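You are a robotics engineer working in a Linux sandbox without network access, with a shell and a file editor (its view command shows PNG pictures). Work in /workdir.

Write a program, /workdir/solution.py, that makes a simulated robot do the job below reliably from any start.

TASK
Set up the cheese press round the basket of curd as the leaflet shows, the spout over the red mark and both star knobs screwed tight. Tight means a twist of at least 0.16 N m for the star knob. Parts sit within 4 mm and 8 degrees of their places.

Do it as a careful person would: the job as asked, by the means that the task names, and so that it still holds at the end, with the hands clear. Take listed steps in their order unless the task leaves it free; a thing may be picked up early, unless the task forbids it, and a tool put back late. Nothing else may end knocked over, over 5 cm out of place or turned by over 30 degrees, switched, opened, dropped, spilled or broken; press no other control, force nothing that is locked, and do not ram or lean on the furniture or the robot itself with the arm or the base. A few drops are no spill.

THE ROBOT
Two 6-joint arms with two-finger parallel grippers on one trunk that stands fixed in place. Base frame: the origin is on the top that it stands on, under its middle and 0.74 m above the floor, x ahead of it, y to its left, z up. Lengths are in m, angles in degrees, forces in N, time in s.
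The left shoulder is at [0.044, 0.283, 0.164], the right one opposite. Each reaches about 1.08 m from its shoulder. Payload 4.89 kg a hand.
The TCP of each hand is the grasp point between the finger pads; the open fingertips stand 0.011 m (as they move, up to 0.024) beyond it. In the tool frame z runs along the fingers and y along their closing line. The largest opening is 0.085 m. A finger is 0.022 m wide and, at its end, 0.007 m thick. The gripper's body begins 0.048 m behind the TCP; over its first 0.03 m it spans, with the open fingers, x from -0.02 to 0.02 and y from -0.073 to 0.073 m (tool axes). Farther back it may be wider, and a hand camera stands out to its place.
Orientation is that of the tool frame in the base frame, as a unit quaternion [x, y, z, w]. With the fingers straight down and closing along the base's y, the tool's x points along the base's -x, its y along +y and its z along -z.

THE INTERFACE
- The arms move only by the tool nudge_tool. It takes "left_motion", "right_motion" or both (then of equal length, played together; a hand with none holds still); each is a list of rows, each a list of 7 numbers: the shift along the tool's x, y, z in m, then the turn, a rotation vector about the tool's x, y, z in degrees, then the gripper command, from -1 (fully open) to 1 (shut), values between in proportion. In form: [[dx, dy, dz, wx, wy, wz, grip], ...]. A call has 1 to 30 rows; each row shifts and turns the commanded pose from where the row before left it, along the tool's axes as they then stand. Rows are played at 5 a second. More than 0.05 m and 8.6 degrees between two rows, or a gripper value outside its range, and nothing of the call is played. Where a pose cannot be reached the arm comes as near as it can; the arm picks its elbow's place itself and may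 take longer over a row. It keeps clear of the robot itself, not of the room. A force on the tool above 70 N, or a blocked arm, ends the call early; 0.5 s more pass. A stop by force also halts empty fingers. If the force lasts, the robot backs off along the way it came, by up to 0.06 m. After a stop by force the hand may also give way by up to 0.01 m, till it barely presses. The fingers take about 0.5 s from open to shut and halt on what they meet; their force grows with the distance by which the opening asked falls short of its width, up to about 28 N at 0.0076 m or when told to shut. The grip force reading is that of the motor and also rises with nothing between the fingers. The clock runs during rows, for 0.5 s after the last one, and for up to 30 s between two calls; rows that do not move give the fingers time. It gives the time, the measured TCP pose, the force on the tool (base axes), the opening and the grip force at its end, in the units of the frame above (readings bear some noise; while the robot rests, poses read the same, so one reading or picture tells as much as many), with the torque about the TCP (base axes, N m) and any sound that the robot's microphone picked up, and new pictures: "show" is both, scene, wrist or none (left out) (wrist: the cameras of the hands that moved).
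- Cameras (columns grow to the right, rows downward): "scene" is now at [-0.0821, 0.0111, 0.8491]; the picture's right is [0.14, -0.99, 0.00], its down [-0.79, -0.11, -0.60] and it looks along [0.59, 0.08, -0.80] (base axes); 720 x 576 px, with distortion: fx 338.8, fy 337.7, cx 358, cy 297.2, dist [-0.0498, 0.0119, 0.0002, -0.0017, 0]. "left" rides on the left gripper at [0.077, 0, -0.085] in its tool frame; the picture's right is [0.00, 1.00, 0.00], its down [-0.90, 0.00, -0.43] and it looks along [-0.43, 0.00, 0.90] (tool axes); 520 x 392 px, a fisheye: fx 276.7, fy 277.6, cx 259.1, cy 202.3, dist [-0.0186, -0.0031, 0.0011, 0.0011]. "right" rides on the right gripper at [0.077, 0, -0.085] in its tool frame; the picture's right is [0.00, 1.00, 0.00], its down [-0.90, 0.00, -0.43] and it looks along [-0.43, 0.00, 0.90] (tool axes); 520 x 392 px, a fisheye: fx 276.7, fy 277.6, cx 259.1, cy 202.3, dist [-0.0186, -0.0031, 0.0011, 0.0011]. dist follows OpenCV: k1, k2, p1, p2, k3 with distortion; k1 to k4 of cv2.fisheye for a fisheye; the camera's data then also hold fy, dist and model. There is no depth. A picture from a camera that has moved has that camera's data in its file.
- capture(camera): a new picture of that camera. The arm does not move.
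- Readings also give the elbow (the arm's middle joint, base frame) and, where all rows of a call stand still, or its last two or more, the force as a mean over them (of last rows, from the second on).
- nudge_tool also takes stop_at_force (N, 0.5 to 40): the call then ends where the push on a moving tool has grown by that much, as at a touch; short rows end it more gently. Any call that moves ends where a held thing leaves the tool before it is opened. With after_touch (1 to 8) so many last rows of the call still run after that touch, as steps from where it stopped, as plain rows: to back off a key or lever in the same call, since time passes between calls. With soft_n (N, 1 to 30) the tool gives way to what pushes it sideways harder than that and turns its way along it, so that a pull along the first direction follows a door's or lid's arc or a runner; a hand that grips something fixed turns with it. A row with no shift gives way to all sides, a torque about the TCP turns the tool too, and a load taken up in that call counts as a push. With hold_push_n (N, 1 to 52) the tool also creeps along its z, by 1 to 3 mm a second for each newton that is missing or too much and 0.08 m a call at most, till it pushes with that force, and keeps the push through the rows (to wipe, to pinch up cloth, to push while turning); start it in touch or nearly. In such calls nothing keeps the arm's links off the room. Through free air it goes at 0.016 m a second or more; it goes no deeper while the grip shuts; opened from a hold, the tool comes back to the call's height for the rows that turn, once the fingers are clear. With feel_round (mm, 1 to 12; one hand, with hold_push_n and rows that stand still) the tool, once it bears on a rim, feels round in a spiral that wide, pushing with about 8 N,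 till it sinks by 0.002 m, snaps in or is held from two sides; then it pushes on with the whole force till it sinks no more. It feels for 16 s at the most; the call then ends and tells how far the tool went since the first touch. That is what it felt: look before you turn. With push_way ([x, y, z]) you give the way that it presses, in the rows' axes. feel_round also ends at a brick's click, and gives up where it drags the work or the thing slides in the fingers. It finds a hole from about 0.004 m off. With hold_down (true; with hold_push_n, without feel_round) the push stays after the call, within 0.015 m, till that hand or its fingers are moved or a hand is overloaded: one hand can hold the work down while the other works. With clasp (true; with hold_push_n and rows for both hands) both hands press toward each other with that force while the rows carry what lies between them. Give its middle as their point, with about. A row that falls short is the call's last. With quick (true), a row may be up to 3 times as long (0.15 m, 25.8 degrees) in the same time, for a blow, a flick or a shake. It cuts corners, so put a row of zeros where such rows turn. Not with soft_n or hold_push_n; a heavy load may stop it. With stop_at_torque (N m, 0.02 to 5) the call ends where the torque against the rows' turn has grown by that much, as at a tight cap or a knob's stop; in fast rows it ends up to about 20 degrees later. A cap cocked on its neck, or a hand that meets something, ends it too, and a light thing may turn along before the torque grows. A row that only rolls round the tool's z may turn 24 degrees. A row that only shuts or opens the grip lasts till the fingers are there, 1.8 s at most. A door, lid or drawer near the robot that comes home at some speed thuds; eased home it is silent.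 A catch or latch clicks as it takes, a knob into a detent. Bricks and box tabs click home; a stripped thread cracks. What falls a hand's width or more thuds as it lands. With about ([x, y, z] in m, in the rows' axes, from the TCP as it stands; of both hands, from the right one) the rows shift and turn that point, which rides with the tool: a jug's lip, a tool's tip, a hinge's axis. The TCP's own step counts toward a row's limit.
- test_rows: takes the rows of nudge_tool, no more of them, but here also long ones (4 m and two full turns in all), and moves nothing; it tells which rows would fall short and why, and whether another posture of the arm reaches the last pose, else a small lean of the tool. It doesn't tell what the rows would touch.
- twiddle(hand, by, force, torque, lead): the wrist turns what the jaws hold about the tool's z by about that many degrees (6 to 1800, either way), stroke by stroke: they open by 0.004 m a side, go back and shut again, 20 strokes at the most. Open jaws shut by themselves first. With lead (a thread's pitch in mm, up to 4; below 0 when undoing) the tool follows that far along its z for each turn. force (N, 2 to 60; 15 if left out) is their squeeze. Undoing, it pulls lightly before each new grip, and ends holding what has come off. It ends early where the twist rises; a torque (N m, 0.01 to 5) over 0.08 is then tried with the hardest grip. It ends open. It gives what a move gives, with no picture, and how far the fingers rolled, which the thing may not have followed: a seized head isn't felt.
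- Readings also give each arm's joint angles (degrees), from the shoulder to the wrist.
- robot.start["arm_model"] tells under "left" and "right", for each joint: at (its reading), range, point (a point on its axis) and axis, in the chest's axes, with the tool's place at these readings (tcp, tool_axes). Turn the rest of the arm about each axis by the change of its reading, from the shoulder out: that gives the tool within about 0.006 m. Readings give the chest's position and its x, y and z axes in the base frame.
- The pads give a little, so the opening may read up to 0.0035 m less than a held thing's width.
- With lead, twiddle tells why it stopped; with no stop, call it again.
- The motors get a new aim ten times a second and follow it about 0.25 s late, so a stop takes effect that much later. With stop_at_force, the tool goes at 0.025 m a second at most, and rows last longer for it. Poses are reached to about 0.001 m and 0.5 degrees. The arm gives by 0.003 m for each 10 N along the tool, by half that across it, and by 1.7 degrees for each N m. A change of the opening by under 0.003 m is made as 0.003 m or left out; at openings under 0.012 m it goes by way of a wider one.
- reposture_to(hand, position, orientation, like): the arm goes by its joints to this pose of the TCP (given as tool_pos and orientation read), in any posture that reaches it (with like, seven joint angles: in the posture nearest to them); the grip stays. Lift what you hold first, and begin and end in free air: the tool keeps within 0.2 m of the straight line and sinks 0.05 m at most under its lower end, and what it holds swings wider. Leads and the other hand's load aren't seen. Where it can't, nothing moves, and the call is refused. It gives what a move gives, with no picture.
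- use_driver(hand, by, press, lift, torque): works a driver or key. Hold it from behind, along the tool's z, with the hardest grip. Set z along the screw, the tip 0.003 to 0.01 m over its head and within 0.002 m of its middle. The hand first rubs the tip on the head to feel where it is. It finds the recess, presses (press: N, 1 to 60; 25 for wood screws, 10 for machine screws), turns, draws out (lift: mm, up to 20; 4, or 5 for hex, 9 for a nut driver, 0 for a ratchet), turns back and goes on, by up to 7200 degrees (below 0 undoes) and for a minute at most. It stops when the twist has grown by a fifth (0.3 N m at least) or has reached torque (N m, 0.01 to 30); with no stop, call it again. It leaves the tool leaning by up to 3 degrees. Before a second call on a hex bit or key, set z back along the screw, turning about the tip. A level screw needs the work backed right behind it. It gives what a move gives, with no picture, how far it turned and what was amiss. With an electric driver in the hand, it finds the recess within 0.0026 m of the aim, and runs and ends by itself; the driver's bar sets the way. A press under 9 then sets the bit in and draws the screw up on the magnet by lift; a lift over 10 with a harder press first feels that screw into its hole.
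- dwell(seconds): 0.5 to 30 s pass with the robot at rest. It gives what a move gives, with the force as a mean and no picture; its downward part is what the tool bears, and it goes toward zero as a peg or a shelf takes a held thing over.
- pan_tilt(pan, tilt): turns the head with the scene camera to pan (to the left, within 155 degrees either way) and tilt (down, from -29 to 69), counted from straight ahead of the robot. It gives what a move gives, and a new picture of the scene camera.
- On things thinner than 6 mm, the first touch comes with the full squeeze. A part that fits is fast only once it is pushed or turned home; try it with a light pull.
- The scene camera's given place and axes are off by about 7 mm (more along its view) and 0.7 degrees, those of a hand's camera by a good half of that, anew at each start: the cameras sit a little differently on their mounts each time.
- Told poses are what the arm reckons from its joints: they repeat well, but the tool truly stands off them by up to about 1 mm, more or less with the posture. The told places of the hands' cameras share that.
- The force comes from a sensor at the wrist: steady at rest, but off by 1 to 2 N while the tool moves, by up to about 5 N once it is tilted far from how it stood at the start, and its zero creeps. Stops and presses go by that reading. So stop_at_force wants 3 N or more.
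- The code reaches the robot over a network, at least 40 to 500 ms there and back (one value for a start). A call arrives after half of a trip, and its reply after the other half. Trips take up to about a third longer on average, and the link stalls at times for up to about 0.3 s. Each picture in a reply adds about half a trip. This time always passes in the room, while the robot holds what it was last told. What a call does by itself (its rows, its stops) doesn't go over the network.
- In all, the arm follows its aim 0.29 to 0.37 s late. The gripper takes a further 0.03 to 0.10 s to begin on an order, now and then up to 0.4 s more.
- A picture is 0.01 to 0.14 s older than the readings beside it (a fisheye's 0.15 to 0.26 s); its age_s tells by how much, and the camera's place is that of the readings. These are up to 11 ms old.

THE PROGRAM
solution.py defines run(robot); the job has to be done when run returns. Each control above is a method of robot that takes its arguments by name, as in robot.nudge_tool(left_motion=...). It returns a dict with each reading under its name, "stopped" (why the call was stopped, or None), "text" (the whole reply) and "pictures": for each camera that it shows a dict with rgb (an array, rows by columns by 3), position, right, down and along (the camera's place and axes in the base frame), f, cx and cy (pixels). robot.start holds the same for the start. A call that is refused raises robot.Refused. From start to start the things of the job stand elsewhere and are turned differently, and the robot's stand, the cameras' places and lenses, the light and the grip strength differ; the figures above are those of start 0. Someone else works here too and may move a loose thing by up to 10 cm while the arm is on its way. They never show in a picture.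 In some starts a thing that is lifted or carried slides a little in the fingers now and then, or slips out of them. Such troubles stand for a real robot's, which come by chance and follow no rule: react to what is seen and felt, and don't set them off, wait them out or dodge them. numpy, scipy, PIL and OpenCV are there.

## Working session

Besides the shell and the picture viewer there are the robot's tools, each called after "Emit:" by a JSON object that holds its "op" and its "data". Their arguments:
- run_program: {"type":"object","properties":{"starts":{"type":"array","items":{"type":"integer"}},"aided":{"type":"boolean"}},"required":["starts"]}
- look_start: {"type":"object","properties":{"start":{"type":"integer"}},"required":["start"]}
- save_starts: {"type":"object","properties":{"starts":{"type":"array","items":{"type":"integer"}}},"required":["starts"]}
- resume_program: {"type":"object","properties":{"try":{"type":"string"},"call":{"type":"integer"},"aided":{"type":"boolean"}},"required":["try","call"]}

Start 0 reads:
time: 0.0
left_tool_pos: [0.4072, 0.2441, 0.3474]
left_orientation: [0.0, 1.0, 0.0, 0.0]
left_wrist_force: [0.0, 0.0, 0.0]
left_moment: [0.0, 0.0, 0.0]
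left_finger_gap: 0.0851
left_grip_force: 0.0
left_joint angles: [6.7, -17.3, 0.0, 104.4, 87.2, 90.0, 6.7]
left_elbow: [-0.0661, 0.4278, 0.5701]
right_tool_pos: [0.6539, -0.282, 0.2725]
right_orientation: [-0.001, 1.0, -0.001, 0.002]
right_wrist_force: [0.0, 0.0, 0.0]
right_moment: [0.0, 0.0, 0.0]
right_finger_gap: 0.0851
right_grip_force: 0.0
right_joint angles: [0.4, 14.6, 0.0, 84.4, 99.1, 90.1, 0.3]
right_elbow: [0.167, -0.4121, 0.575]
chest position: [-0.0002, 0.0002, 0.1642]
chest axes: [[1.0, 0.0, 0.0], [0.0, 1.0, 0.0], [0.0, 0.0, 1.0]]
head pan, tilt: [8.1, 53.4]
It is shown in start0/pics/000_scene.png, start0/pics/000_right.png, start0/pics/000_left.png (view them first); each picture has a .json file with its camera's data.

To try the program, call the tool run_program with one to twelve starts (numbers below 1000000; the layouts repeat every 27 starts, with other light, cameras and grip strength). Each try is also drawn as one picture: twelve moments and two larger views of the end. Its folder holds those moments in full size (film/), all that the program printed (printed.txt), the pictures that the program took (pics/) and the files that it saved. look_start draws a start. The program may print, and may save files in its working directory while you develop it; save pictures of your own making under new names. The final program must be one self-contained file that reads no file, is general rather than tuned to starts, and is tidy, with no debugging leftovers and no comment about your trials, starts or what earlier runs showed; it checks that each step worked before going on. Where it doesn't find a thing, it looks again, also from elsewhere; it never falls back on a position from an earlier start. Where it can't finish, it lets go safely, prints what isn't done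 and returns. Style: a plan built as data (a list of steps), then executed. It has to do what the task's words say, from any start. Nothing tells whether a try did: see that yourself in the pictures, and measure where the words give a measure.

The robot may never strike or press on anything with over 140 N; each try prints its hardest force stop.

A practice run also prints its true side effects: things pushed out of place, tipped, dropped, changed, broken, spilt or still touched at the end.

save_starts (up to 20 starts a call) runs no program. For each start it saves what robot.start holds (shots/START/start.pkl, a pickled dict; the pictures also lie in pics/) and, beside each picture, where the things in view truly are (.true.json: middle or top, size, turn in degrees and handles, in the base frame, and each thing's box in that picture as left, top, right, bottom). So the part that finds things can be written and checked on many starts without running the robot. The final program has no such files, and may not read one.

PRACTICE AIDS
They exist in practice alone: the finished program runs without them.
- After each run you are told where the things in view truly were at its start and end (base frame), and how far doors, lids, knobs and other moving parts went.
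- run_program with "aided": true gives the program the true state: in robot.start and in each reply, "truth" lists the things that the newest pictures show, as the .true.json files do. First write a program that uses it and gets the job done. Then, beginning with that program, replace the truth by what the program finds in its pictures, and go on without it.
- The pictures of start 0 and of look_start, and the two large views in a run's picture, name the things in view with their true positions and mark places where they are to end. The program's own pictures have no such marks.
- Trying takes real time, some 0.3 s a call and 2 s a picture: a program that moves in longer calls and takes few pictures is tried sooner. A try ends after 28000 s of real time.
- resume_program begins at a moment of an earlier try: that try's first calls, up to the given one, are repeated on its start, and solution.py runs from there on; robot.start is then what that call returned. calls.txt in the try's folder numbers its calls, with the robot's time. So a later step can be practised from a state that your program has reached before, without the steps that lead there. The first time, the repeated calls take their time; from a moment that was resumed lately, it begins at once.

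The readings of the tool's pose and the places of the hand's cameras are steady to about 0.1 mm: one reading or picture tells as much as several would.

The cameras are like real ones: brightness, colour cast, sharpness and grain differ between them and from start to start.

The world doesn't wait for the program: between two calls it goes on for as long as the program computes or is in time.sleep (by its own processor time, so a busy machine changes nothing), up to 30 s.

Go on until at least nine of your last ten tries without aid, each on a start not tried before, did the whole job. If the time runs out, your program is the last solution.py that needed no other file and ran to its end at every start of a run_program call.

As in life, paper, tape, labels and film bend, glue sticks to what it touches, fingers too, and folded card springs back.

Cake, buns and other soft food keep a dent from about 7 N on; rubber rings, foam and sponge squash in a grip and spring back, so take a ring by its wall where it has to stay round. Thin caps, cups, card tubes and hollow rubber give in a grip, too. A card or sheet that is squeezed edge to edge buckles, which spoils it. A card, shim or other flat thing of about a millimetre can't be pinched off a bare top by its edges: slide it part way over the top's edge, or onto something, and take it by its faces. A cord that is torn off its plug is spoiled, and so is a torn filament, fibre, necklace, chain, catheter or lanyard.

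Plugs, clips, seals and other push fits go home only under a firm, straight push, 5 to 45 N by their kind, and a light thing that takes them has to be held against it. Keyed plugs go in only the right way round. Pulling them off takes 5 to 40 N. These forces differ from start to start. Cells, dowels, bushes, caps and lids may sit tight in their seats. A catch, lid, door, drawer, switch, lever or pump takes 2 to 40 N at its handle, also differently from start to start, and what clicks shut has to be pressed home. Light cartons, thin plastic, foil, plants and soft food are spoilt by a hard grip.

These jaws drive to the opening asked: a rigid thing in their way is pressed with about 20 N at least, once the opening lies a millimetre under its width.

```bash
cd /workdir; ls -laR . | head -50; cat start0/pics/*.json; nproc; free -g; python3 -c "import cv2, scipy, numpy; print(cv2.__version__, scipy.__version__, numpy.__version__)"
```

```text
.:
total 16
drwxr-xr-x  4 agent agent 4096 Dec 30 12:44 .
drwxr-xr-x 22 root  root  4096 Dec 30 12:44 ..
drwxr-xr-x  2 agent agent 4096 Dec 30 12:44 pics
drwxr-xr-x  3 agent agent 4096 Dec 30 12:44 start0

./pics:
total 8
drwxr-xr-x 2 agent agent 4096 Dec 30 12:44 .
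drwxr-xr-x 4 agent agent 4096 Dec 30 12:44 ..

./start0:
total 12
drwxr-xr-x 3 agent agent 4096 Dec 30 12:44 .
drwxr-xr-x 4 agent agent 4096 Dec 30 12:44 ..
drwxr-xr-x 2 agent agent 4096 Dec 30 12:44 pics

./start0/pics:
total 1224
drwxr-xr-x 2 agent agent   4096 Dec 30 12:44 .
drwxr-xr-x 3 agent agent   4096 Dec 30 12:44 ..
-rw-r--r-- 1 agent agent    273 Jan  1  1970 000_left.json
-rw-r--r-- 1 agent agent 328739 Jan  1  1970 000_left.png
-rw-r--r-- 1 agent agent    275 Jan  1  1970 000_right.json
-rw-r--r-- 1 agent agent 288768 Jan  1  1970 000_right.png
-rw-r--r-- 1 agent agent    273 Jan  1  1970 000_scene.json
-rw-r--r-- 1 agent agent 609759 Jan  1  1970 000_scene.png
{"position": [0.3307, 0.2438, 0.4333], "right": [0.0011, 1.0, 0.0003], "down": [0.9024, -0.0011, 0.4309], "along": [0.4309, -0.0002, -0.9024], "f": 276.7, "cx": 259.1, "cy": 202.3, "fy": 277.6, "dist": [-0.0186, -0.0031, 0.0011, 0.0011], "model": "fisheye", "age_s": 0.199}{"position": [0.5774, -0.2822, 0.3562], "right": [-0.0011, 1.0, -0.0007], "down": [0.9013, 0.0013, 0.4333], "along": [0.4333, -0.0001, -0.9013], "f": 276.7, "cx": 259.1, "cy": 202.3, "fy": 277.6, "dist": [-0.0186, -0.0031, 0.0011, 0.0011], "model": "fisheye", "age_s": 0.194}{"position": [-0.0821, 0.0111, 0.8491], "right": [0.1408, -0.99, 0.0], "down": [-0.7944, -0.113, -0.5968], "along": [0.5908, 0.084, -0.8024], "f": 338.8, "cx": 358.0, "cy": 297.2, "fy": 337.7, "dist": [-0.0498, 0.0119, 0.0002, -0.0017, 0], "model": "radial", "age_s": 0.02}2
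               total        used        free      shared  buff/cache   available
Mem:               3           0           3           0           0           3
Swap:              0           0           0
4.12.0 1.16.1 2.3.5
```

View /workdir/start0/pics/000_scene.png

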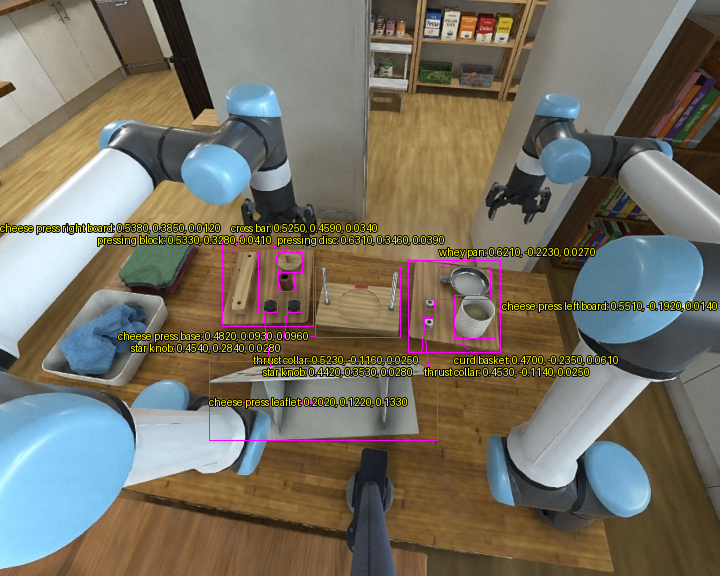

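View /workdir/start0/pics/000_right.png

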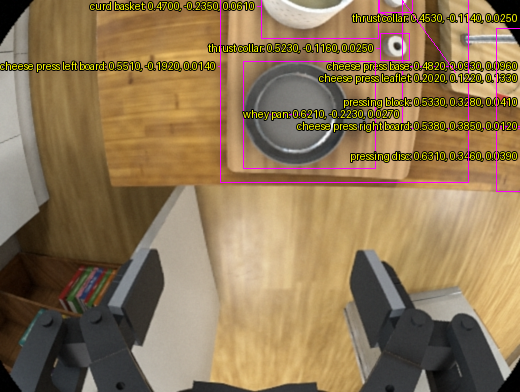

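View /workdir/start0/pics/000_left.png

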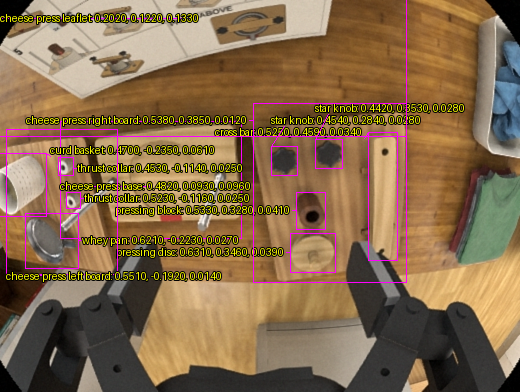

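Emit:
{"op": "save_starts", "data": {"starts": [0,1,2,3,4,5,6,7,8,9,10,11,12,13]}}

```text
shots/0: start.pkl, pics/000_scene.true.json, pics/000_right.true.json, pics/000_left.true.json
shots/1: start.pkl, pics/000_scene.true.json, pics/000_right.true.json, pics/000_left.true.json
shots/2: start.pkl, pics/000_scene.true.json, pics/000_right.true.json, pics/000_left.true.json
shots/3: start.pkl, pics/000_scene.true.json, pics/000_right.true.json, pics/000_left.true.json
shots/4: start.pkl, pics/000_scene.true.json, pics/000_right.true.json, pics/000_left.true.json
shots/5: start.pkl, pics/000_scene.true.json, pics/000_right.true.json, pics/000_left.true.json
shots/6: start.pkl, pics/000_scene.true.json, pics/000_right.true.json, pics/000_left.true.json
shots/7: start.pkl, pics/000_scene.true.json, pics/000_right.true.json, pics/000_left.true.json
shots/8: start.pkl, pics/000_scene.true.json, pics/000_right.true.json, pics/000_left.true.json
shots/9: start.pkl, pics/000_scene.true.json, pics/000_right.true.json, pics/000_left.true.json
shots/10: start.pkl, pics/000_scene.true.json, pics/000_right.true.json, pics/000_left.true.json
shots/11: start.pkl, pics/000_scene.true.json, pics/000_right.true.json, pics/000_left.true.json
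shots/12: start.pkl, pics/000_scene.true.json, pics/000_right.true.json, pics/000_left.true.json
shots/13: start.pkl, pics/000_scene.true.json, pics/000_right.true.json, pics/000_left.true.json
```

```bash
cd /workdir; ls -R shots/0; cat shots/0/pics/000_scene.true.json; python3 -c "
import pickle
s=pickle.load(open('shots/0/start.pkl','rb'))
for k,v in s.items():
    if k!='pictures': print(k,':',v)
    else:
        for c,p in v.items(): print(c,{a:(b if a!='rgb' else b.shape) for a,b in p.items()})
"
```

```text
shots/0:
pics
start.pkl

shots/0/pics:
000_left.json
000_left.png
000_left.true.json
000_right.json
000_right.png
000_right.true.json
000_scene.json
000_scene.png
000_scene.true.json
{"time_s": 0.0, "things": [{"name": "cheese press base", "centre": [0.482, 0.093, 0.096], "size": [0.24, 0.156, 0.191], "yaw": 92.0, "tilt": 0, "foot_top_z": [0.0, 0.191], "box": [315, 267, 400, 337]}, {"name": "whey pan", "centre": [0.621, -0.223, 0.027], "size": [0.123, 0.154, 0.022], "yaw": 179.0, "tilt": 0, "foot_top_z": [0.016, 0.038], "box": [439, 267, 490, 299]}, {"name": "curd basket", "centre": [0.47, -0.235, 0.061], "size": [0.09, 0.09, 0.09], "yaw": 89.0, "tilt": 0, "foot_top_z": [0.016, 0.106], "box": [454, 295, 495, 338]}, {"name": "pressing disc", "centre": [0.631, 0.346, 0.039], "size": [0.08, 0.08, 0.046], "yaw": 100.0, "tilt": 0, "foot_top_z": [0.016, 0.062], "box": [277, 252, 302, 272]}, {"name": "pressing block", "centre": [0.533, 0.328, 0.041], "size": [0.04, 0.04, 0.05], "yaw": 100.0, "tilt": 0, "foot_top_z": [0.016, 0.066], "box": [278, 272, 294, 291]}, {"name": "cross bar", "centre": [0.525, 0.459, 0.034], "size": [0.236, 0.04, 0.02], "yaw": -170.0, "tilt": 0, "foot_top_z": [0.024, 0.044], "box": [231, 251, 258, 313]}, {"name": "thrust collar", "centre": [0.523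, -0.116, 0.025], "size": [0.026, 0.025, 0.018], "yaw": 89.0, "tilt": 0, "foot_top_z": [0.016, 0.034], "box": [425, 299, 434, 309]}, {"name": "thrust collar", "centre": [0.453, -0.114, 0.025], "size": [0.026, 0.025, 0.018], "yaw": 89.0, "tilt": 0, "foot_top_z": [0.016, 0.034], "box": [424, 318, 433, 329]}, {"name": "star knob", "centre": [0.454, 0.284, 0.028], "size": [0.04, 0.035, 0.024], "yaw": 100.0, "tilt": 0, "foot_top_z": [0.016, 0.04], "box": [287, 299, 301, 312]}, {"name": "star knob", "centre": [0.442, 0.353, 0.028], "size": [0.04, 0.035, 0.024], "yaw": 100.0, "tilt": 0, "foot_top_z": [0.016, 0.04], "box": [263, 299, 277, 312]}, {"name": "cheese press left board", "centre": [0.551, -0.192, 0.014], "size": [0.255, 0.3, 0.028], "yaw": 89.0, "tilt": 0, "foot_top_z": [0.0, 0.028], "box": [408, 260, 500, 352]}, {"name": "cheese press leaflet", "centre": [0.202, 0.122, 0.133], "size": [0.42, 0.193, 0.265], "yaw": 101.0, "tilt": 0, "foot_top_z": [0.0, 0.265], "box": [209, 361, 437, 440]}, {"name": "cheese press right board", "centre": [0.538, 0.385, 0.012], "size": [0.255, 0.3, 0.024], "yaw": 100.0, "tilt": 0, "foot_top_z": [0.0, 0.024], "box": [222, 249, 313, 326]}]}stopped : None
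text : time: 0.0
left_tool_pos: [0.4072, 0.2441, 0.3474]
left_orientation: [0.0, 1.0, 0.0, 0.0]
left_wrist_force: [0.0, 0.0, 0.0]
left_moment: [0.0, 0.0, 0.0]
left_finger_gap: 0.0851
left_grip_force: 0.0
left_joint angles: [6.7, -17.3, 0.0, 104.4, 87.2, 90.0, 6.7]
left_elbow: [-0.0661, 0.4278, 0.5701]
right_tool_pos: [0.6539, -0.282, 0.2725]
right_orientation: [-0.001, 1.0, -0.001, 0.002]
right_wrist_force: [0.0, 0.0, 0.0]
right_moment: [0.0, 0.0, 0.0]
right_finger_gap: 0.0851
right_grip_force: 0.0
right_joint angles: [0.4, 14.6, 0.0, 84.4, 99.1, 90.1, 0.3]
right_elbow: [0.167, -0.4121, 0.575]
chest position: [-0.0002, 0.0002, 0.1642]
chest axes: [[1.0, 0.0, 0.0], [0.0, 1.0, 0.0], [0.0, 0.0, 1.0]]
head pan, tilt: [8.1, 53.4]
time : 0.0
left_tool_pos : [0.4072, 0.2441, 0.3474]
left_orientation : [0.0, 1.0, 0.0, 0.0]
left_wrist_force : [0.0, 0.0, 0.0]
left_moment : [0.0, 0.0, 0.0]
left_finger_gap : 0.0851
left_grip_force : 0.0
left_joint angles : [6.7, -17.3, 0.0, 104.4, 87.2, 90.0, 6.7]
left_elbow : [-0.0661, 0.4278, 0.5701]
right_tool_pos : [0.6539, -0.282, 0.2725]
right_orientation : [-0.001, 1.0, -0.001, 0.002]
right_wrist_force : [0.0, 0.0, 0.0]
right_moment : [0.0, 0.0, 0.0]
right_finger_gap : 0.0851
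right_grip_force : 0.0
right_joint angles : [0.4, 14.6, 0.0, 84.4, 99.1, 90.1, 0.3]
right_elbow : [0.167, -0.4121, 0.575]
chest position : [-0.0002, 0.0002, 0.1642]
chest axes : [[1.0, 0.0, 0.0], [0.0, 1.0, 0.0], [0.0, 0.0, 1.0]]
head pan, tilt : [8.1, 53.4]
scene {'position': array([-0.0821,  0.0111,  0.8491]), 'right': array([ 0.1408, -0.99  ,  0.    ]), 'down': array([-0.7944, -0.113 , -0.5968]), 'along': array([ 0.5908,  0.084 , -0.8024]), 'f': 338.8, 'cx': 358.0, 'cy': 297.2, 'fy': 337.7, 'dist': array([-0.0498,  0.0119,  0.0002, -0.0017,  0.    ]), 'model': 'radial', 'age_s': 0.02, 'rgb': (576, 720, 3)}
right {'position': array([ 0.5774, -0.2822,  0.3562]), 'right': array([-1.1e-03,  1.0e+00, -7.0e-04]), 'down': array([0.9013, 0.0013, 0.4333]), 'along': array([ 4.333e-01, -1.000e-04, -9.013e-01]), 'f': 276.7, 'cx': 259.1, 'cy': 202.3, 'fy': 277.6, 'dist': array([-0.0186, -0.0031,  0.0011,  0.0011]), 'model': 'fisheye', 'age_s': 0.194, 'rgb': (392, 520, 3)}
left {'position': array([0.3307, 0.2438, 0.4333]), 'right': array([1.1e-03, 1.0e+00, 3.0e-04]), 'down': array([ 0.9024, -0.0011,  0.4309]), 'along': array([ 4.309e-01, -2.000e-04, -9.024e-01]), 'f': 276.7, 'cx': 259.1, 'cy': 202.3, 'fy': 277.6, 'dist': array([-0.0186, -0.0031,  0.0011,  0.0011]), 'model': 'fisheye', 'age_s': 0.199, 'rgb': (392, 520, 3)}
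arm_model : {'left': {'at': [6.73, -17.27, 0.0, 104.39, 87.15, 89.98, 6.72], 'range': [[-170.0, 170.0], [-95.0, 112.0], [0.0, 0.0], [2.0, 164.0], [-66.0, 273.0], [-170.0, 170.0], [-175.0, 175.0]], 'point': [[0.06, 0.42, 0.0], [0.0438, 0.283, 0.0], [0.0438, 0.283, 0.0], [-0.0661, 0.4278, 0.4059], [0.3227, 0.3819, 0.4256], [0.3078, 0.2558, 0.4256], [0.4072, 0.2441, 0.3256]], 'axis': [[0.0, 0.0, -1.0], [0.1172, 0.9931, 0.0], [0.0, 0.0, 0.0], [0.1172, 0.9931, 0.0], [-0.1172, -0.9931, 0.0], [0.9931, -0.1172, 0.0005], [-0.0004, 0.0004, 1.0]], 'slides': [False, False, False, False, False, False, False], 'tcp': [0.4072, 0.244, 0.1836], 'tool_axes': [[-1.0, 0.0003, -0.0004], [0.0003, 1.0, -0.0004], [0.0004, -0.0004, -1.0]]}, 'right': {'at': [0.41, 14.59, 0.0, 84.37, 99.12, 90.07, 0.33], 'range': [[-170.0, 170.0], [-95.0, 112.0], [0.0, 0.0], [2.0, 164.0], [-66.0, 273.0], [-170.0, 170.0], [-175.0, 175.0]], 'point': [[0.06, -0.42, 0.0], [0.059, -0.282, 0.0], [0.059, -0.282, 0.0], [0.167, -0.4122, 0.4113], [0.5542, -0.4094, 0.3503], [0.5533, -0.2824, 0.3503], [0.6536, -0.2818, 0.2505]], 'axis': [[0.0, 0.0, 1.0], [-0.0072, 1.0, 0.0], [0.0, 0.0, 0.0], [-0.0072, 1.0, 0.0], [0.0072, -1.0, 0.0], [-1.0, -0.0072, -0.0027], [0.0027, -0.0013, -1.0]], 'slides': [False, False, False, False, False, False, False], 'tcp': [0.654, -0.282, 0.1085], 'tool_axes': [[-1.0, -0.0015, -0.0027], [-0.0015, 1.0, -0.0013], [0.0027, -0.0013, -1.0]]}}
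```

Emit:
{"op": "save_starts", "data": {"starts": [14,15,16]}}

```text
shots/14: start.pkl, pics/000_scene.true.json, pics/000_right.true.json, pics/000_left.true.json
shots/15: start.pkl, pics/000_scene.true.json, pics/000_right.true.json, pics/000_left.true.json
shots/16: start.pkl, pics/000_scene.true.json, pics/000_right.true.json, pics/000_left.true.json
```

```bash
cd /workdir; python3 -c "
import json,pickle
for s in range(17):
    st=pickle.load(open(f'shots/{s}/start.pkl','rb'))
    print('---',s,st['left_tool_pos'],st['right_tool_pos'],st['left_orientation'],st['right_orientation'],st['chest position'],st['head pan, tilt'],st['pictures']['scene']['position'], st['pictures']['scene']['f'],st['pictures']['left']['f'],st['pictures']['left']['model'],st['pictures']['left']['rgb'].shape)
    for t in json.load(open(f'shots/{s}/pics/000_scene.true.json'))['things']:
        if s<6 or 'press' in t['name'] and 'pressing' not in t['name']: print('   ',t['name'],t['centre'],t['size'],t['yaw'])
"; python3 -c "
from PIL import Image
W=Image.new('RGB',(720*3,576*2))
for i in range(6):
    W.paste(Image.open(f'/workdir/shots/{i+1}/pics/000_scene.png'),((i%3)*720,(i//3)*576))
W.save('/workdir/m.png')"
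```

```text
--- 0 [0.4072, 0.2441, 0.3474] [0.6539, -0.282, 0.2725] [0.0, 1.0, 0.0, 0.0] [-0.001, 1.0, -0.001, 0.002] [-0.0002, 0.0002, 0.1642] [8.1, 53.4] [-0.0821  0.0111  0.8491] 338.8 276.7 fisheye (392, 520, 3)
    cheese press base [0.482, 0.093, 0.096] [0.24, 0.156, 0.191] 92.0
    whey pan [0.621, -0.223, 0.027] [0.123, 0.154, 0.022] 179.0
    curd basket [0.47, -0.235, 0.061] [0.09, 0.09, 0.09] 89.0
    pressing disc [0.631, 0.346, 0.039] [0.08, 0.08, 0.046] 100.0
    pressing block [0.533, 0.328, 0.041] [0.04, 0.04, 0.05] 100.0
    cross bar [0.525, 0.459, 0.034] [0.236, 0.04, 0.02] -170.0
    thrust collar [0.523, -0.116, 0.025] [0.026, 0.025, 0.018] 89.0
    thrust collar [0.453, -0.114, 0.025] [0.026, 0.025, 0.018] 89.0
    star knob [0.454, 0.284, 0.028] [0.04, 0.035, 0.024] 100.0
    star knob [0.442, 0.353, 0.028] [0.04, 0.035, 0.024] 100.0
    cheese press left board [0.551, -0.192, 0.014] [0.255, 0.3, 0.028] 89.0
    cheese press leaflet [0.202, 0.122, 0.133] [0.42, 0.193, 0.265] 101.0
    cheese press right board [0.538, 0.385, 0.012] [0.255, 0.3, 0.024] 100.0
--- 1 [0.4929, 0.267, 0.3456] [0.6532, -0.2821, 0.2721] [0.0, 1.0, 0.0, -0.001] [0.0, 1.0, 0.0, 0.0] [-0.0, 0.0, 0.164] [-3.6, 61.5] [-0.0913 -0.0044  0.8387] 400.1 276.7 fisheye (392, 520, 3)
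    cheese press base [0.415, -0.006, 0.096] [0.24, 0.156, 0.191] 36.0
    whey pan [0.206, -0.283, 0.027] [0.123, 0.154, 0.022] 124.0
    curd basket [0.108, -0.168, 0.061] [0.09, 0.09, 0.09] 34.0
    pressing disc [0.642, 0.119, 0.039] [0.08, 0.08, 0.046] 41.0
    pressing block [0.576, 0.194, 0.041] [0.04, 0.04, 0.05] 41.0
    cross bar [0.684, 0.268, 0.034] [0.236, 0.04, 0.02] 131.0
    thrust collar [0.236, -0.142, 0.025] [0.026, 0.025, 0.018] 34.0
    thrust collar [0.196, -0.084, 0.025] [0.026, 0.025, 0.018] 34.0
    star knob [0.497, 0.238, 0.028] [0.04, 0.035, 0.024] 41.0
    star knob [0.55, 0.284, 0.028] [0.04, 0.035, 0.024] 41.0
    cheese press right board [0.627, 0.219, 0.012] [0.255, 0.3, 0.024] 41.0
    cheese press leaflet [0.213, 0.244, 0.133] [0.42, 0.193, 0.265] 46.0
--- 2 [0.3317, 0.2025, 0.3601] [0.6533, -0.2819, 0.2719] [0.001, 1.0, 0.0, 0.001] [0.0, 1.0, 0.0, 0.0] [0.0001, 0.0, 0.1638] [4.5, 63.8] [-0.0945  0.0051  0.836 ] 324.4 276.7 fisheye (392, 520, 3)
    cheese press base [0.379, 0.037, 0.096] [0.24, 0.156, 0.191] 50.0
    whey pan [0.202, -0.234, 0.027] [0.123, 0.154, 0.022] 143.0
    curd basket [0.073, -0.156, 0.061] [0.09, 0.09, 0.09] 53.0
    pressing disc [0.582, 0.154, 0.039] [0.08, 0.08, 0.046] 42.0
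    pressing block [0.515, 0.228, 0.041] [0.04, 0.04, 0.05] 42.0
    cross bar [0.622, 0.304, 0.034] [0.236, 0.04, 0.02] 132.0
    thrust collar [0.185, -0.09, 0.025] [0.026, 0.025, 0.018] 53.0
    thrust collar [0.129, -0.048, 0.025] [0.026, 0.025, 0.018] 53.0
    star knob [0.436, 0.271, 0.028] [0.04, 0.035, 0.024] 42.0
    star knob [0.488, 0.318, 0.028] [0.04, 0.035, 0.024] 42.0
    cheese press leaflet [0.155, 0.244, 0.133] [0.42, 0.193, 0.265] 49.0
    cheese press right board [0.566, 0.254, 0.012] [0.255, 0.3, 0.024] 42.0
--- 3 [0.4225, 0.2167, 0.3488] [0.6533, -0.2821, 0.2721] [0.0, 1.0, 0.0, 0.001] [0.0, 1.0, 0.0, 0.001] [0.0001, 0.0001, 0.1639] [-3.2, 63.3] [-0.0919 -0.0038  0.833 ] 297.6 276.7 fisheye (392, 520, 3)
    cheese press base [0.342, 0.04, 0.096] [0.24, 0.156, 0.191] 45.0
    whey pan [0.191, -0.253, 0.027] [0.123, 0.154, 0.022] 130.0
    curd basket [0.084, -0.148, 0.061] [0.09, 0.09, 0.09] 40.0
    pressing disc [0.581, 0.149, 0.039] [0.08, 0.08, 0.046] 50.0
    pressing block [0.505, 0.214, 0.041] [0.04, 0.04, 0.05] 50.0
    cross bar [0.601, 0.303, 0.034] [0.236, 0.04, 0.02] 140.0
    thrust collar [0.208, -0.109, 0.025] [0.026, 0.025, 0.018] 40.0
    thrust collar [0.163, -0.056, 0.025] [0.026, 0.025, 0.018] 40.0
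    star knob [0.421, 0.246, 0.028] [0.04, 0.035, 0.024] 50.0
    star knob [0.467, 0.299, 0.028] [0.04, 0.035, 0.024] 50.0
    cheese press leaflet [0.172, 0.257, 0.133] [0.42, 0.193, 0.265] 48.0
    cheese press right board [0.553, 0.246, 0.012] [0.255, 0.3, 0.024] 50.0
--- 4 [0.6188, 0.2471, 0.3291] [0.6532, -0.2821, 0.2724] [-0.001, 1.0, -0.001, 0.002] [0.0, 1.0, 0.0, 0.0] [0.0002, -0.0001, 0.164] [-6.6, 63.2] [-0.0939 -0.0077  0.8366] 388.6 276.7 fisheye (392, 520, 3)
    cheese press base [0.423, -0.005, 0.096] [0.24, 0.156, 0.191] 47.0
    whey pan [0.208, -0.28, 0.027] [0.123, 0.154, 0.022] 129.0
    curd basket [0.102, -0.173, 0.061] [0.09, 0.09, 0.09] 39.0
    pressing disc [0.639, 0.135, 0.039] [0.08, 0.08, 0.046] 47.0
    pressing block [0.566, 0.203, 0.041] [0.04, 0.04, 0.05] 47.0
    cross bar [0.665, 0.288, 0.034] [0.236, 0.04, 0.02] 137.0
    thrust collar [0.227, -0.136, 0.025] [0.026, 0.025, 0.018] 39.0
    thrust collar [0.183, -0.082, 0.025] [0.026, 0.025, 0.018] 39.0
    star knob [0.483, 0.239, 0.028] [0.04, 0.035, 0.024] 47.0
    star knob [0.531, 0.29, 0.028] [0.04, 0.035, 0.024] 47.0
    cheese press right board [0.614, 0.233, 0.012] [0.255, 0.3, 0.024] 47.0
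--- 5 [0.5207, 0.2088, 0.3267] [0.6534, -0.2823, 0.2717] [0.0, 1.0, 0.0, 0.0] [0.0, 1.0, 0.0, 0.0] [-0.0, -0.0001, 0.164] [-14.5, 59.0] [-0.0903 -0.0181  0.8417] 311.7 276.7 fisheye (392, 520, 3)
    cheese press base [0.392, 0.026, 0.096] [0.24, 0.156, 0.191] 57.0
    whey pan [0.214, -0.289, 0.027] [0.123, 0.154, 0.022] 127.0
    curd basket [0.111, -0.179, 0.061] [0.09, 0.09, 0.09] 37.0
    pressing disc [0.653, 0.112, 0.039] [0.08, 0.08, 0.046] 50.0
    pressing block [0.576, 0.176, 0.041] [0.04, 0.04, 0.05] 50.0
    cross bar [0.67, 0.266, 0.034] [0.236, 0.04, 0.02] 140.0
    thrust collar [0.237, -0.146, 0.025] [0.026, 0.025, 0.018] 37.0
    thrust collar [0.195, -0.091, 0.025] [0.026, 0.025, 0.018] 37.0
    star knob [0.491, 0.207, 0.028] [0.04, 0.035, 0.024] 50.0
    star knob [0.536, 0.261, 0.028] [0.04, 0.035, 0.024] 50.0
    cheese press right board [0.623, 0.209, 0.012] [0.255, 0.3, 0.024] 50.0
    cheese press leaflet [0.205, 0.231, 0.133] [0.42, 0.193, 0.265] 47.0
--- 6 [0.5361, 0.2683, 0.2541] [0.653, -0.282, 0.2719] [0.0, 1.0, 0.0, 0.0] [0.0, 1.0, 0.0, 0.0] [0.0, -0.0002, 0.164] [-7.8, 67.0] [-0.0992 -0.0083  0.8325] 364.1 276.7 fisheye (392, 520, 3)
    cheese press base [0.379, 0.035, 0.096] [0.24, 0.156, 0.191] 40.0
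    cheese press right board [0.585, 0.216, 0.012] [0.255, 0.3, 0.024] 45.0
    cheese press leaflet [0.214, 0.234, 0.133] [0.42, 0.193, 0.265] 46.0
--- 7 [0.5077, 0.2382, 0.3342] [0.6353, -0.1352, 0.2721] [-0.001, 1.0, -0.001, 0.001] [0.0, 1.0, 0.0, 0.0] [0.0001, -0.0, 0.164] [-10.3, 63.9] [-0.0954 -0.0117  0.8358] 359.8 276.7 fisheye (392, 520, 3)
    cheese press base [0.333, 0.012, 0.096] [0.24, 0.156, 0.191] 27.0
    cheese press right board [0.586, 0.19, 0.012] [0.255, 0.3, 0.024] 41.0
    cheese press leaflet [0.165, 0.223, 0.133] [0.42, 0.193, 0.265] 45.0
--- 8 [0.441, 0.3471, 0.3143] [0.5523, -0.0948, 0.2565] [0.001, 1.0, 0.0, 0.001] [0.0, 1.0, 0.0, 0.0] [-0.0001, -0.0, 0.1641] [6.6, 51.0] [-0.0793  0.0093  0.8525] 350.0 276.7 fisheye (392, 520, 3)
    cheese press base [0.549, 0.11, 0.096] [0.24, 0.156, 0.191] 102.0
    cheese press left board [0.548, -0.185, 0.014] [0.255, 0.3, 0.028] 92.0
    cheese press right board [0.551, 0.396, 0.012] [0.255, 0.3, 0.024] 92.0
    cheese press leaflet [0.229, 0.125, 0.133] [0.42, 0.193, 0.265] 99.0
--- 9 [0.52, 0.2106, 0.3279] [0.4959, -0.2621, 0.3486] [0.0, 1.0, 0.0, 0.0] [-0.001, 1.0, 0.0, 0.001] [-0.0, -0.0, 0.164] [-9.4, 63.8] [-0.0951 -0.0108  0.836 ] 361.9 276.7 fisheye (392, 520, 3)
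    cheese press base [0.343, -0.009, 0.096] [0.24, 0.156, 0.191] 47.0
    cheese press right board [0.556, 0.178, 0.012] [0.255, 0.3, 0.024] 48.0
    cheese press leaflet [0.171, 0.223, 0.133] [0.42, 0.193, 0.265] 43.0
--- 10 [0.5389, 0.3655, 0.3388] [0.5388, -0.1557, 0.2994] [0.0, 1.0, 0.0, 0.0] [0.0, 1.0, 0.001, 0.0] [0.0001, 0.0001, 0.1639] [7.2, 52.1] [-0.0806  0.01    0.8509] 389.2 276.7 fisheye (392, 520, 3)
    cheese press base [0.505, 0.087, 0.096] [0.24, 0.156, 0.191] 94.0
    cheese press left board [0.549, -0.2, 0.014] [0.255, 0.3, 0.028] 92.0
    cheese press right board [0.525, 0.39, 0.012] [0.255, 0.3, 0.024] 85.0
--- 11 [0.3333, 0.1998, 0.2296] [0.6531, -0.2818, 0.2716] [0.0, 1.0, 0.0, 0.0] [0.0, 1.0, 0.0, 0.0] [0.0001, -0.0001, 0.1641] [-0.7, 63.6] [-9.390e-02 -8.000e-04  8.362e-01] 384.7 276.7 fisheye (392, 520, 3)
    cheese press base [0.386, 0.051, 0.096] [0.24, 0.156, 0.191] 40.0
    cheese press leaflet [0.168, 0.247, 0.133] [0.42, 0.193, 0.265] 42.0
    cheese press right board [0.575, 0.264, 0.012] [0.255, 0.3, 0.024] 44.0
--- 12 [0.4267, 0.2082, 0.3383] [0.5434, -0.1414, 0.2636] [0.0, 1.0, 0.0, 0.0] [0.0, 1.0, 0.0, 0.0] [-0.0001, -0.0001, 0.1641] [-2.4, 61.9] [-0.0917 -0.0029  0.8382] 396.5 276.7 fisheye (392, 520, 3)
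    cheese press base [0.374, 0.039, 0.096] [0.24, 0.156, 0.191] 48.0
    cheese press leaflet [0.163, 0.229, 0.133] [0.42, 0.193, 0.265] 43.0
    cheese press right board [0.606, 0.223, 0.012] [0.255, 0.3, 0.024] 44.0
    cheese press left board [0.187, -0.187, 0.014] [0.255, 0.3, 0.028] 45.0
--- 13 [0.4678, 0.3095, 0.2912] [0.5488, -0.1163, 0.2586] [0.0, 1.0, -0.001, 0.0] [0.0, 1.0, 0.0, 0.001] [0.0001, 0.0, 0.164] [3.7, 52.6] [-0.0807  0.0051  0.8502] 320.2 276.7 fisheye (392, 520, 3)
    cheese press base [0.518, 0.084, 0.096] [0.24, 0.156, 0.191] 85.0
    cheese press left board [0.549, -0.198, 0.014] [0.255, 0.3, 0.028] 94.0
    cheese press right board [0.521, 0.374, 0.012] [0.255, 0.3, 0.024] 85.0
    cheese press leaflet [0.216, 0.078, 0.133] [0.42, 0.193, 0.265] 97.0
--- 14 [0.4903, 0.2725, 0.356] [0.5123, -0.2288, 0.3376] [0.0, 1.0, 0.0, 0.0] [0.0, 1.0, 0.0, 0.0] [-0.0, -0.0002, 0.1638] [-5.7, 62.1] [-0.0923 -0.0067  0.8379] 394.7 276.7 fisheye (392, 520, 3)
    cheese press base [0.363, 0.032, 0.096] [0.24, 0.156, 0.191] 47.0
    cheese press right board [0.597, 0.201, 0.012] [0.255, 0.3, 0.024] 45.0
    cheese press leaflet [0.173, 0.224, 0.133] [0.42, 0.193, 0.265] 44.0
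--- 15 [0.3736, 0.2017, 0.4338] [0.653, -0.2821, 0.2717] [0.0, 1.0, 0.0, 0.0] [0.0, 1.0, 0.0, 0.0] [-0.0001, -0.0, 0.1639] [-5.2, 64.0] [-0.0947 -0.0059  0.8358] 367.8 276.7 fisheye (392, 520, 3)
    cheese press base [0.346, 0.067, 0.096] [0.24, 0.156, 0.191] 44.0
    cheese press leaflet [0.177, 0.257, 0.133] [0.42, 0.193, 0.265] 43.0
--- 16 [0.5022, 0.2492, 0.3006] [0.5378, -0.1596, 0.2622] [0.001, 1.0, 0.0, 0.001] [0.001, 1.0, 0.0, 0.0] [0.0001, 0.0001, 0.164] [6.7, 52.8] [-0.0813  0.0093  0.85  ] 303.7 276.7 fisheye (392, 520, 3)
    cheese press base [0.496, 0.09, 0.096] [0.24, 0.156, 0.191] 92.0
    cheese press left board [0.553, -0.181, 0.014] [0.255, 0.3, 0.028] 92.0
    cheese press right board [0.544, 0.365, 0.012] [0.255, 0.3, 0.024] 94.0
    cheese press leaflet [0.214, 0.051, 0.133] [0.42, 0.193, 0.265] 97.0
```

View /workdir/m.png

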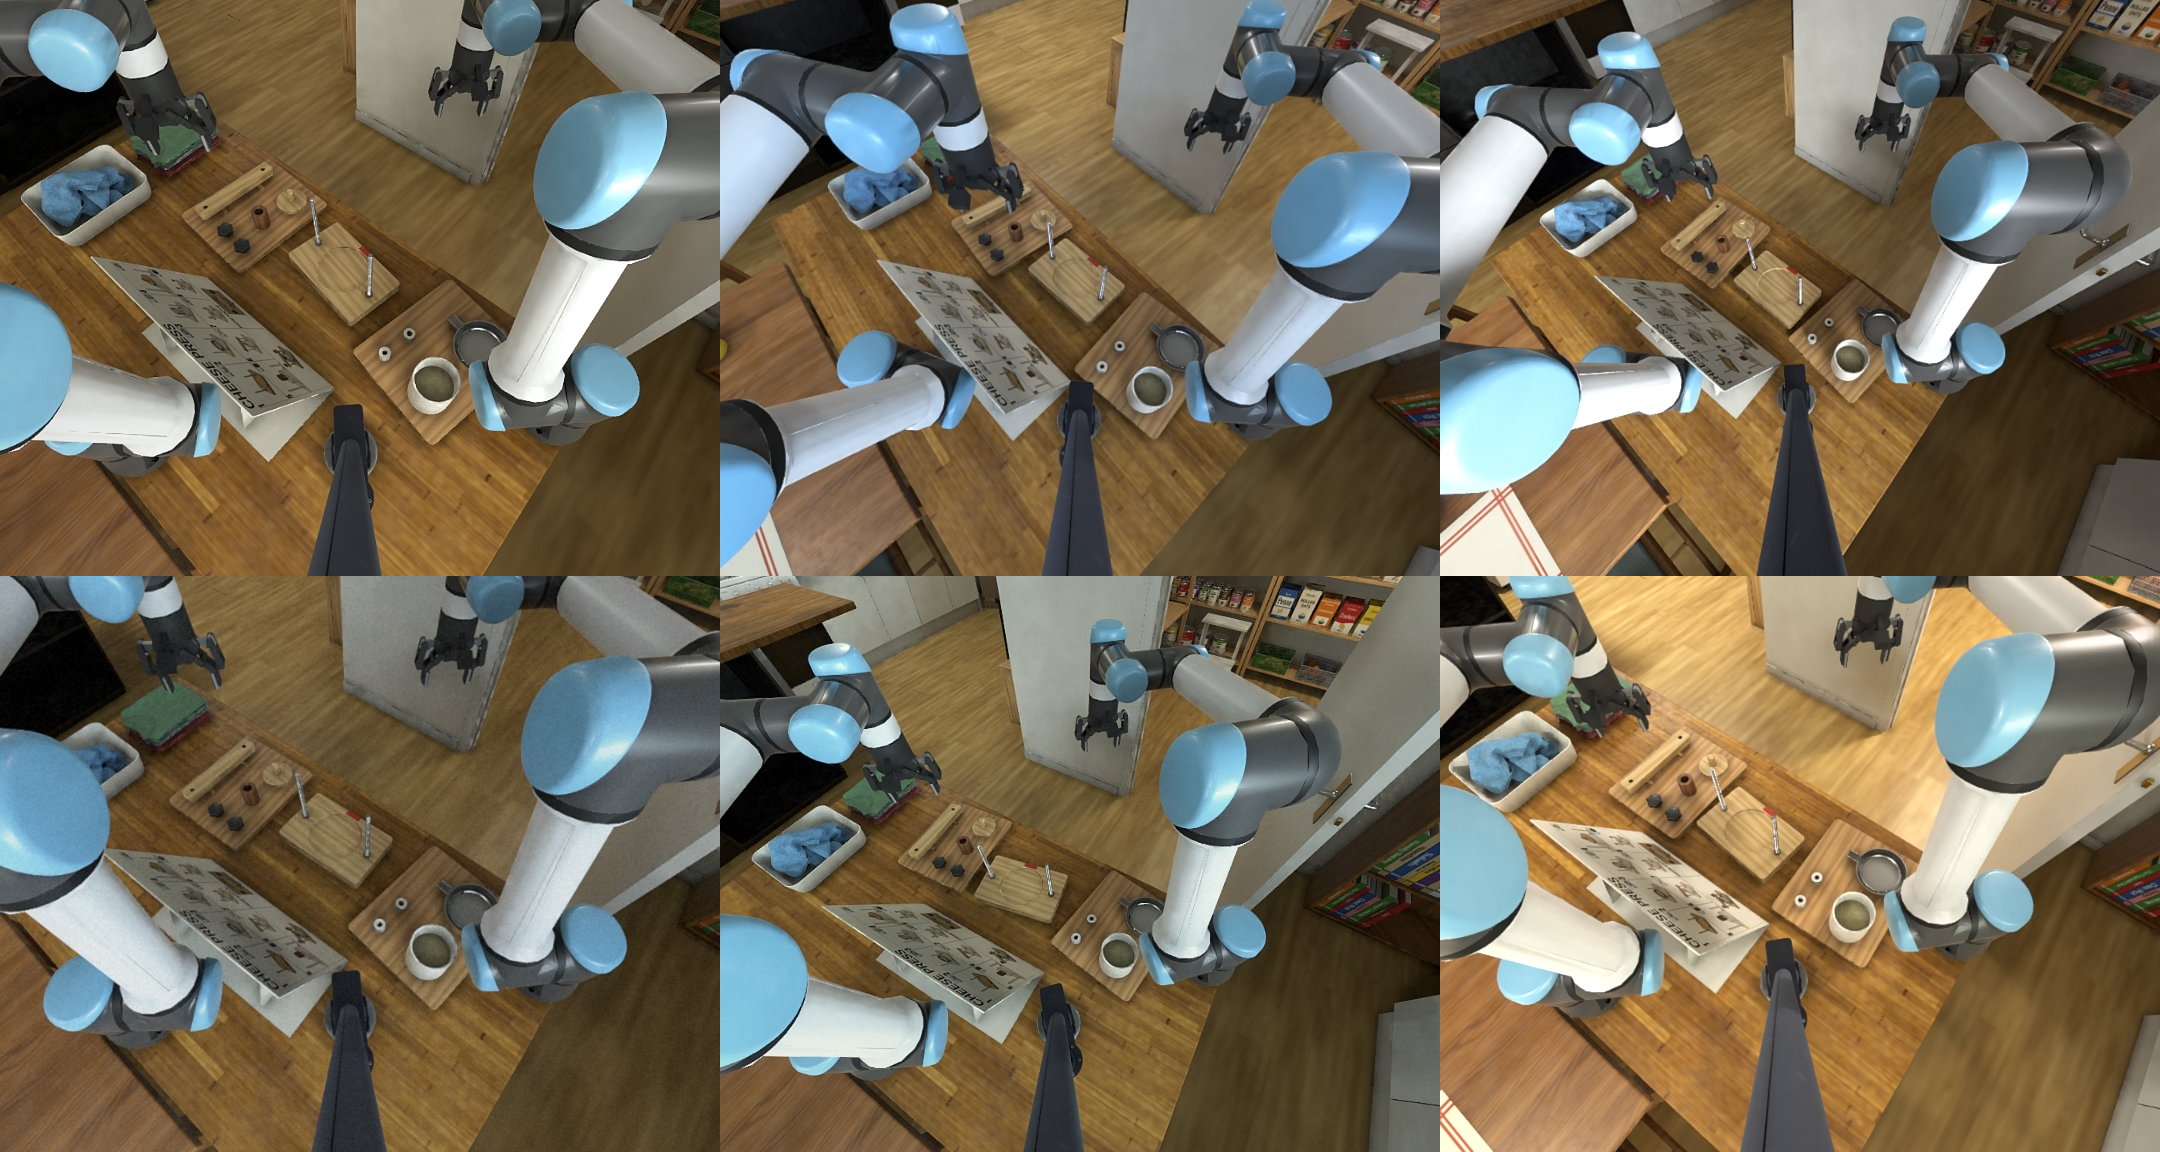

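```bash
mkdir -p /workdir/dev; cd /workdir; cat > dev/lib0.py <<'EOF'
import numpy as np, pickle, cv2
from scipy.spatial.transform import Rotation as Rot

def down(yaw, pitch=0.0):
    """tool down; yaw 0: closing along base y, camera on the robot's side. pitch>0 tilts fingers toward camera side"""
    return Rot.from_euler('z', yaw, degrees=True) * Rot.from_quat([0,1,0,0]) * Rot.from_euler('y', pitch, degrees=True)

class Arm:
    def __init__(s, robot, hand, st):
        s.robot, s.hand, s.st = robot, hand, st
        s.grip = -1.0
    @property
    def pos(s): return np.array(s.st['r'][s.hand+'_tool_pos'])
    @property
    def rot(s): return Rot.from_quat(s.st['r'][s.hand+'_orientation'])
    def rows(s, p, R=None, step=0.04, astep=8.0, grip=None):
        p0, R0 = s.pos, s.rot
        R = R0 if R is None else R
        rv = (R0.inv()*R).as_rotvec()
        n = max(1, int(np.ceil(max(np.linalg.norm(p-p0)/step, np.degrees(np.linalg.norm(rv))/astep))))
        out=[]
        for i in range(n):
            Ri = R0*Rot.from_rotvec(rv*i/n)
            out.append(list(map(float, Ri.inv().apply((p-p0)/n)))+list(map(float,np.degrees(rv/n)))+[s.grip if grip is None else grip])
        return out
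    def call(s, rows, **kw):
        r = s.robot.nudge_tool(**{s.hand+'_motion':rows}, **kw)
        s.st['r']=r
        return r
    def go(s, p, R=None, step=0.04, astep=8.0, **kw):
        rows = s.rows(np.array(p,float), R, step, astep)
        while rows:
            r = s.call(rows[:30], **kw); rows=rows[30:]
            if r['stopped']: print('STOP', r['stopped']); break
        return r
    def snap(s):
        return s.robot.capture(camera=s.hand)
EOF
cat > dev/e1.py <<'EOF'
def run(robot):
    st={'r':robot.start}
    L=Arm(robot,'left',st); Rr=Arm(robot,'right',st)
    out=[]
    def shot(a):
        r=a.snap(); out.append(r); print(len(out), a.pos, a.rot.as_quat(), r.get(a.hand+'_joint angles'))
    for p,R in [((0.50,0.17,0.33),down(11,60)),((0.40,0.26,0.27),down(11,65)),((0.42,0.16,0.27),down(11,65)),((0.44,0.06,0.27),down(11,65)),((0.42,0.07,0.2),down(11,70)),((0.40,0.16,0.2),down(11,70)),((0.38,0.26,0.2),down(11,70))]:
        r=L.go(p,R); print(r['text']); shot(L)
    L.go((0.42,0.26,0.33),down(0,25))
    for p,R in [((0.53,0.09,0.30),down(0,25)),((0.52,0.33,0.14),down(0,25)),((0.62,0.35,0.14),down(0,25)),((0.55,0.46,0.14),down(0,25))]:
        r=L.go(p,R); shot(L)
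    for p,R in [((0.62,-0.2,0.16),down(0,25)),((0.5,-0.2,0.18),down(0,25)),((0.5,-0.18,0.18),down(0,0))]:
        r=Rr.go(p,R); shot(Rr)
    print(out[0].keys()); print(out[0]['text'])
    pickle.dump(out,open('out.pkl','wb'))
EOF
cat dev/lib0.py dev/e1.py > solution.py; python3 -c "
import sys; sys.path.insert(0,'dev')
from lib0 import *
print(down(0,25).as_matrix())"
```

```text
[[-0.90630779  0.         -0.42261826]
 [ 0.          1.          0.        ]
 [ 0.42261826  0.         -0.90630779]]
```

Emit:
{"op": "save_starts", "data": {"starts": [17,18,19,20,21,22,23,24,25,26]}}

```text
shots/17: start.pkl, pics/000_scene.true.json, pics/000_right.true.json, pics/000_left.true.json
shots/18: start.pkl, pics/000_scene.true.json, pics/000_right.true.json, pics/000_left.true.json
shots/19: start.pkl, pics/000_scene.true.json, pics/000_right.true.json, pics/000_left.true.json
shots/20: start.pkl, pics/000_scene.true.json, pics/000_right.true.json, pics/000_left.true.json
shots/21: start.pkl, pics/000_scene.true.json, pics/000_right.true.json, pics/000_left.true.json
shots/22: start.pkl, pics/000_scene.true.json, pics/000_right.true.json, pics/000_left.true.json
shots/23: start.pkl, pics/000_scene.true.json, pics/000_right.true.json, pics/000_left.true.json
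shots/24: start.pkl, pics/000_scene.true.json, pics/000_right.true.json, pics/000_left.true.json
shots/25: start.pkl, pics/000_scene.true.json, pics/000_right.true.json, pics/000_left.true.json
shots/26: start.pkl, pics/000_scene.true.json, pics/000_right.true.json, pics/000_left.true.json
```

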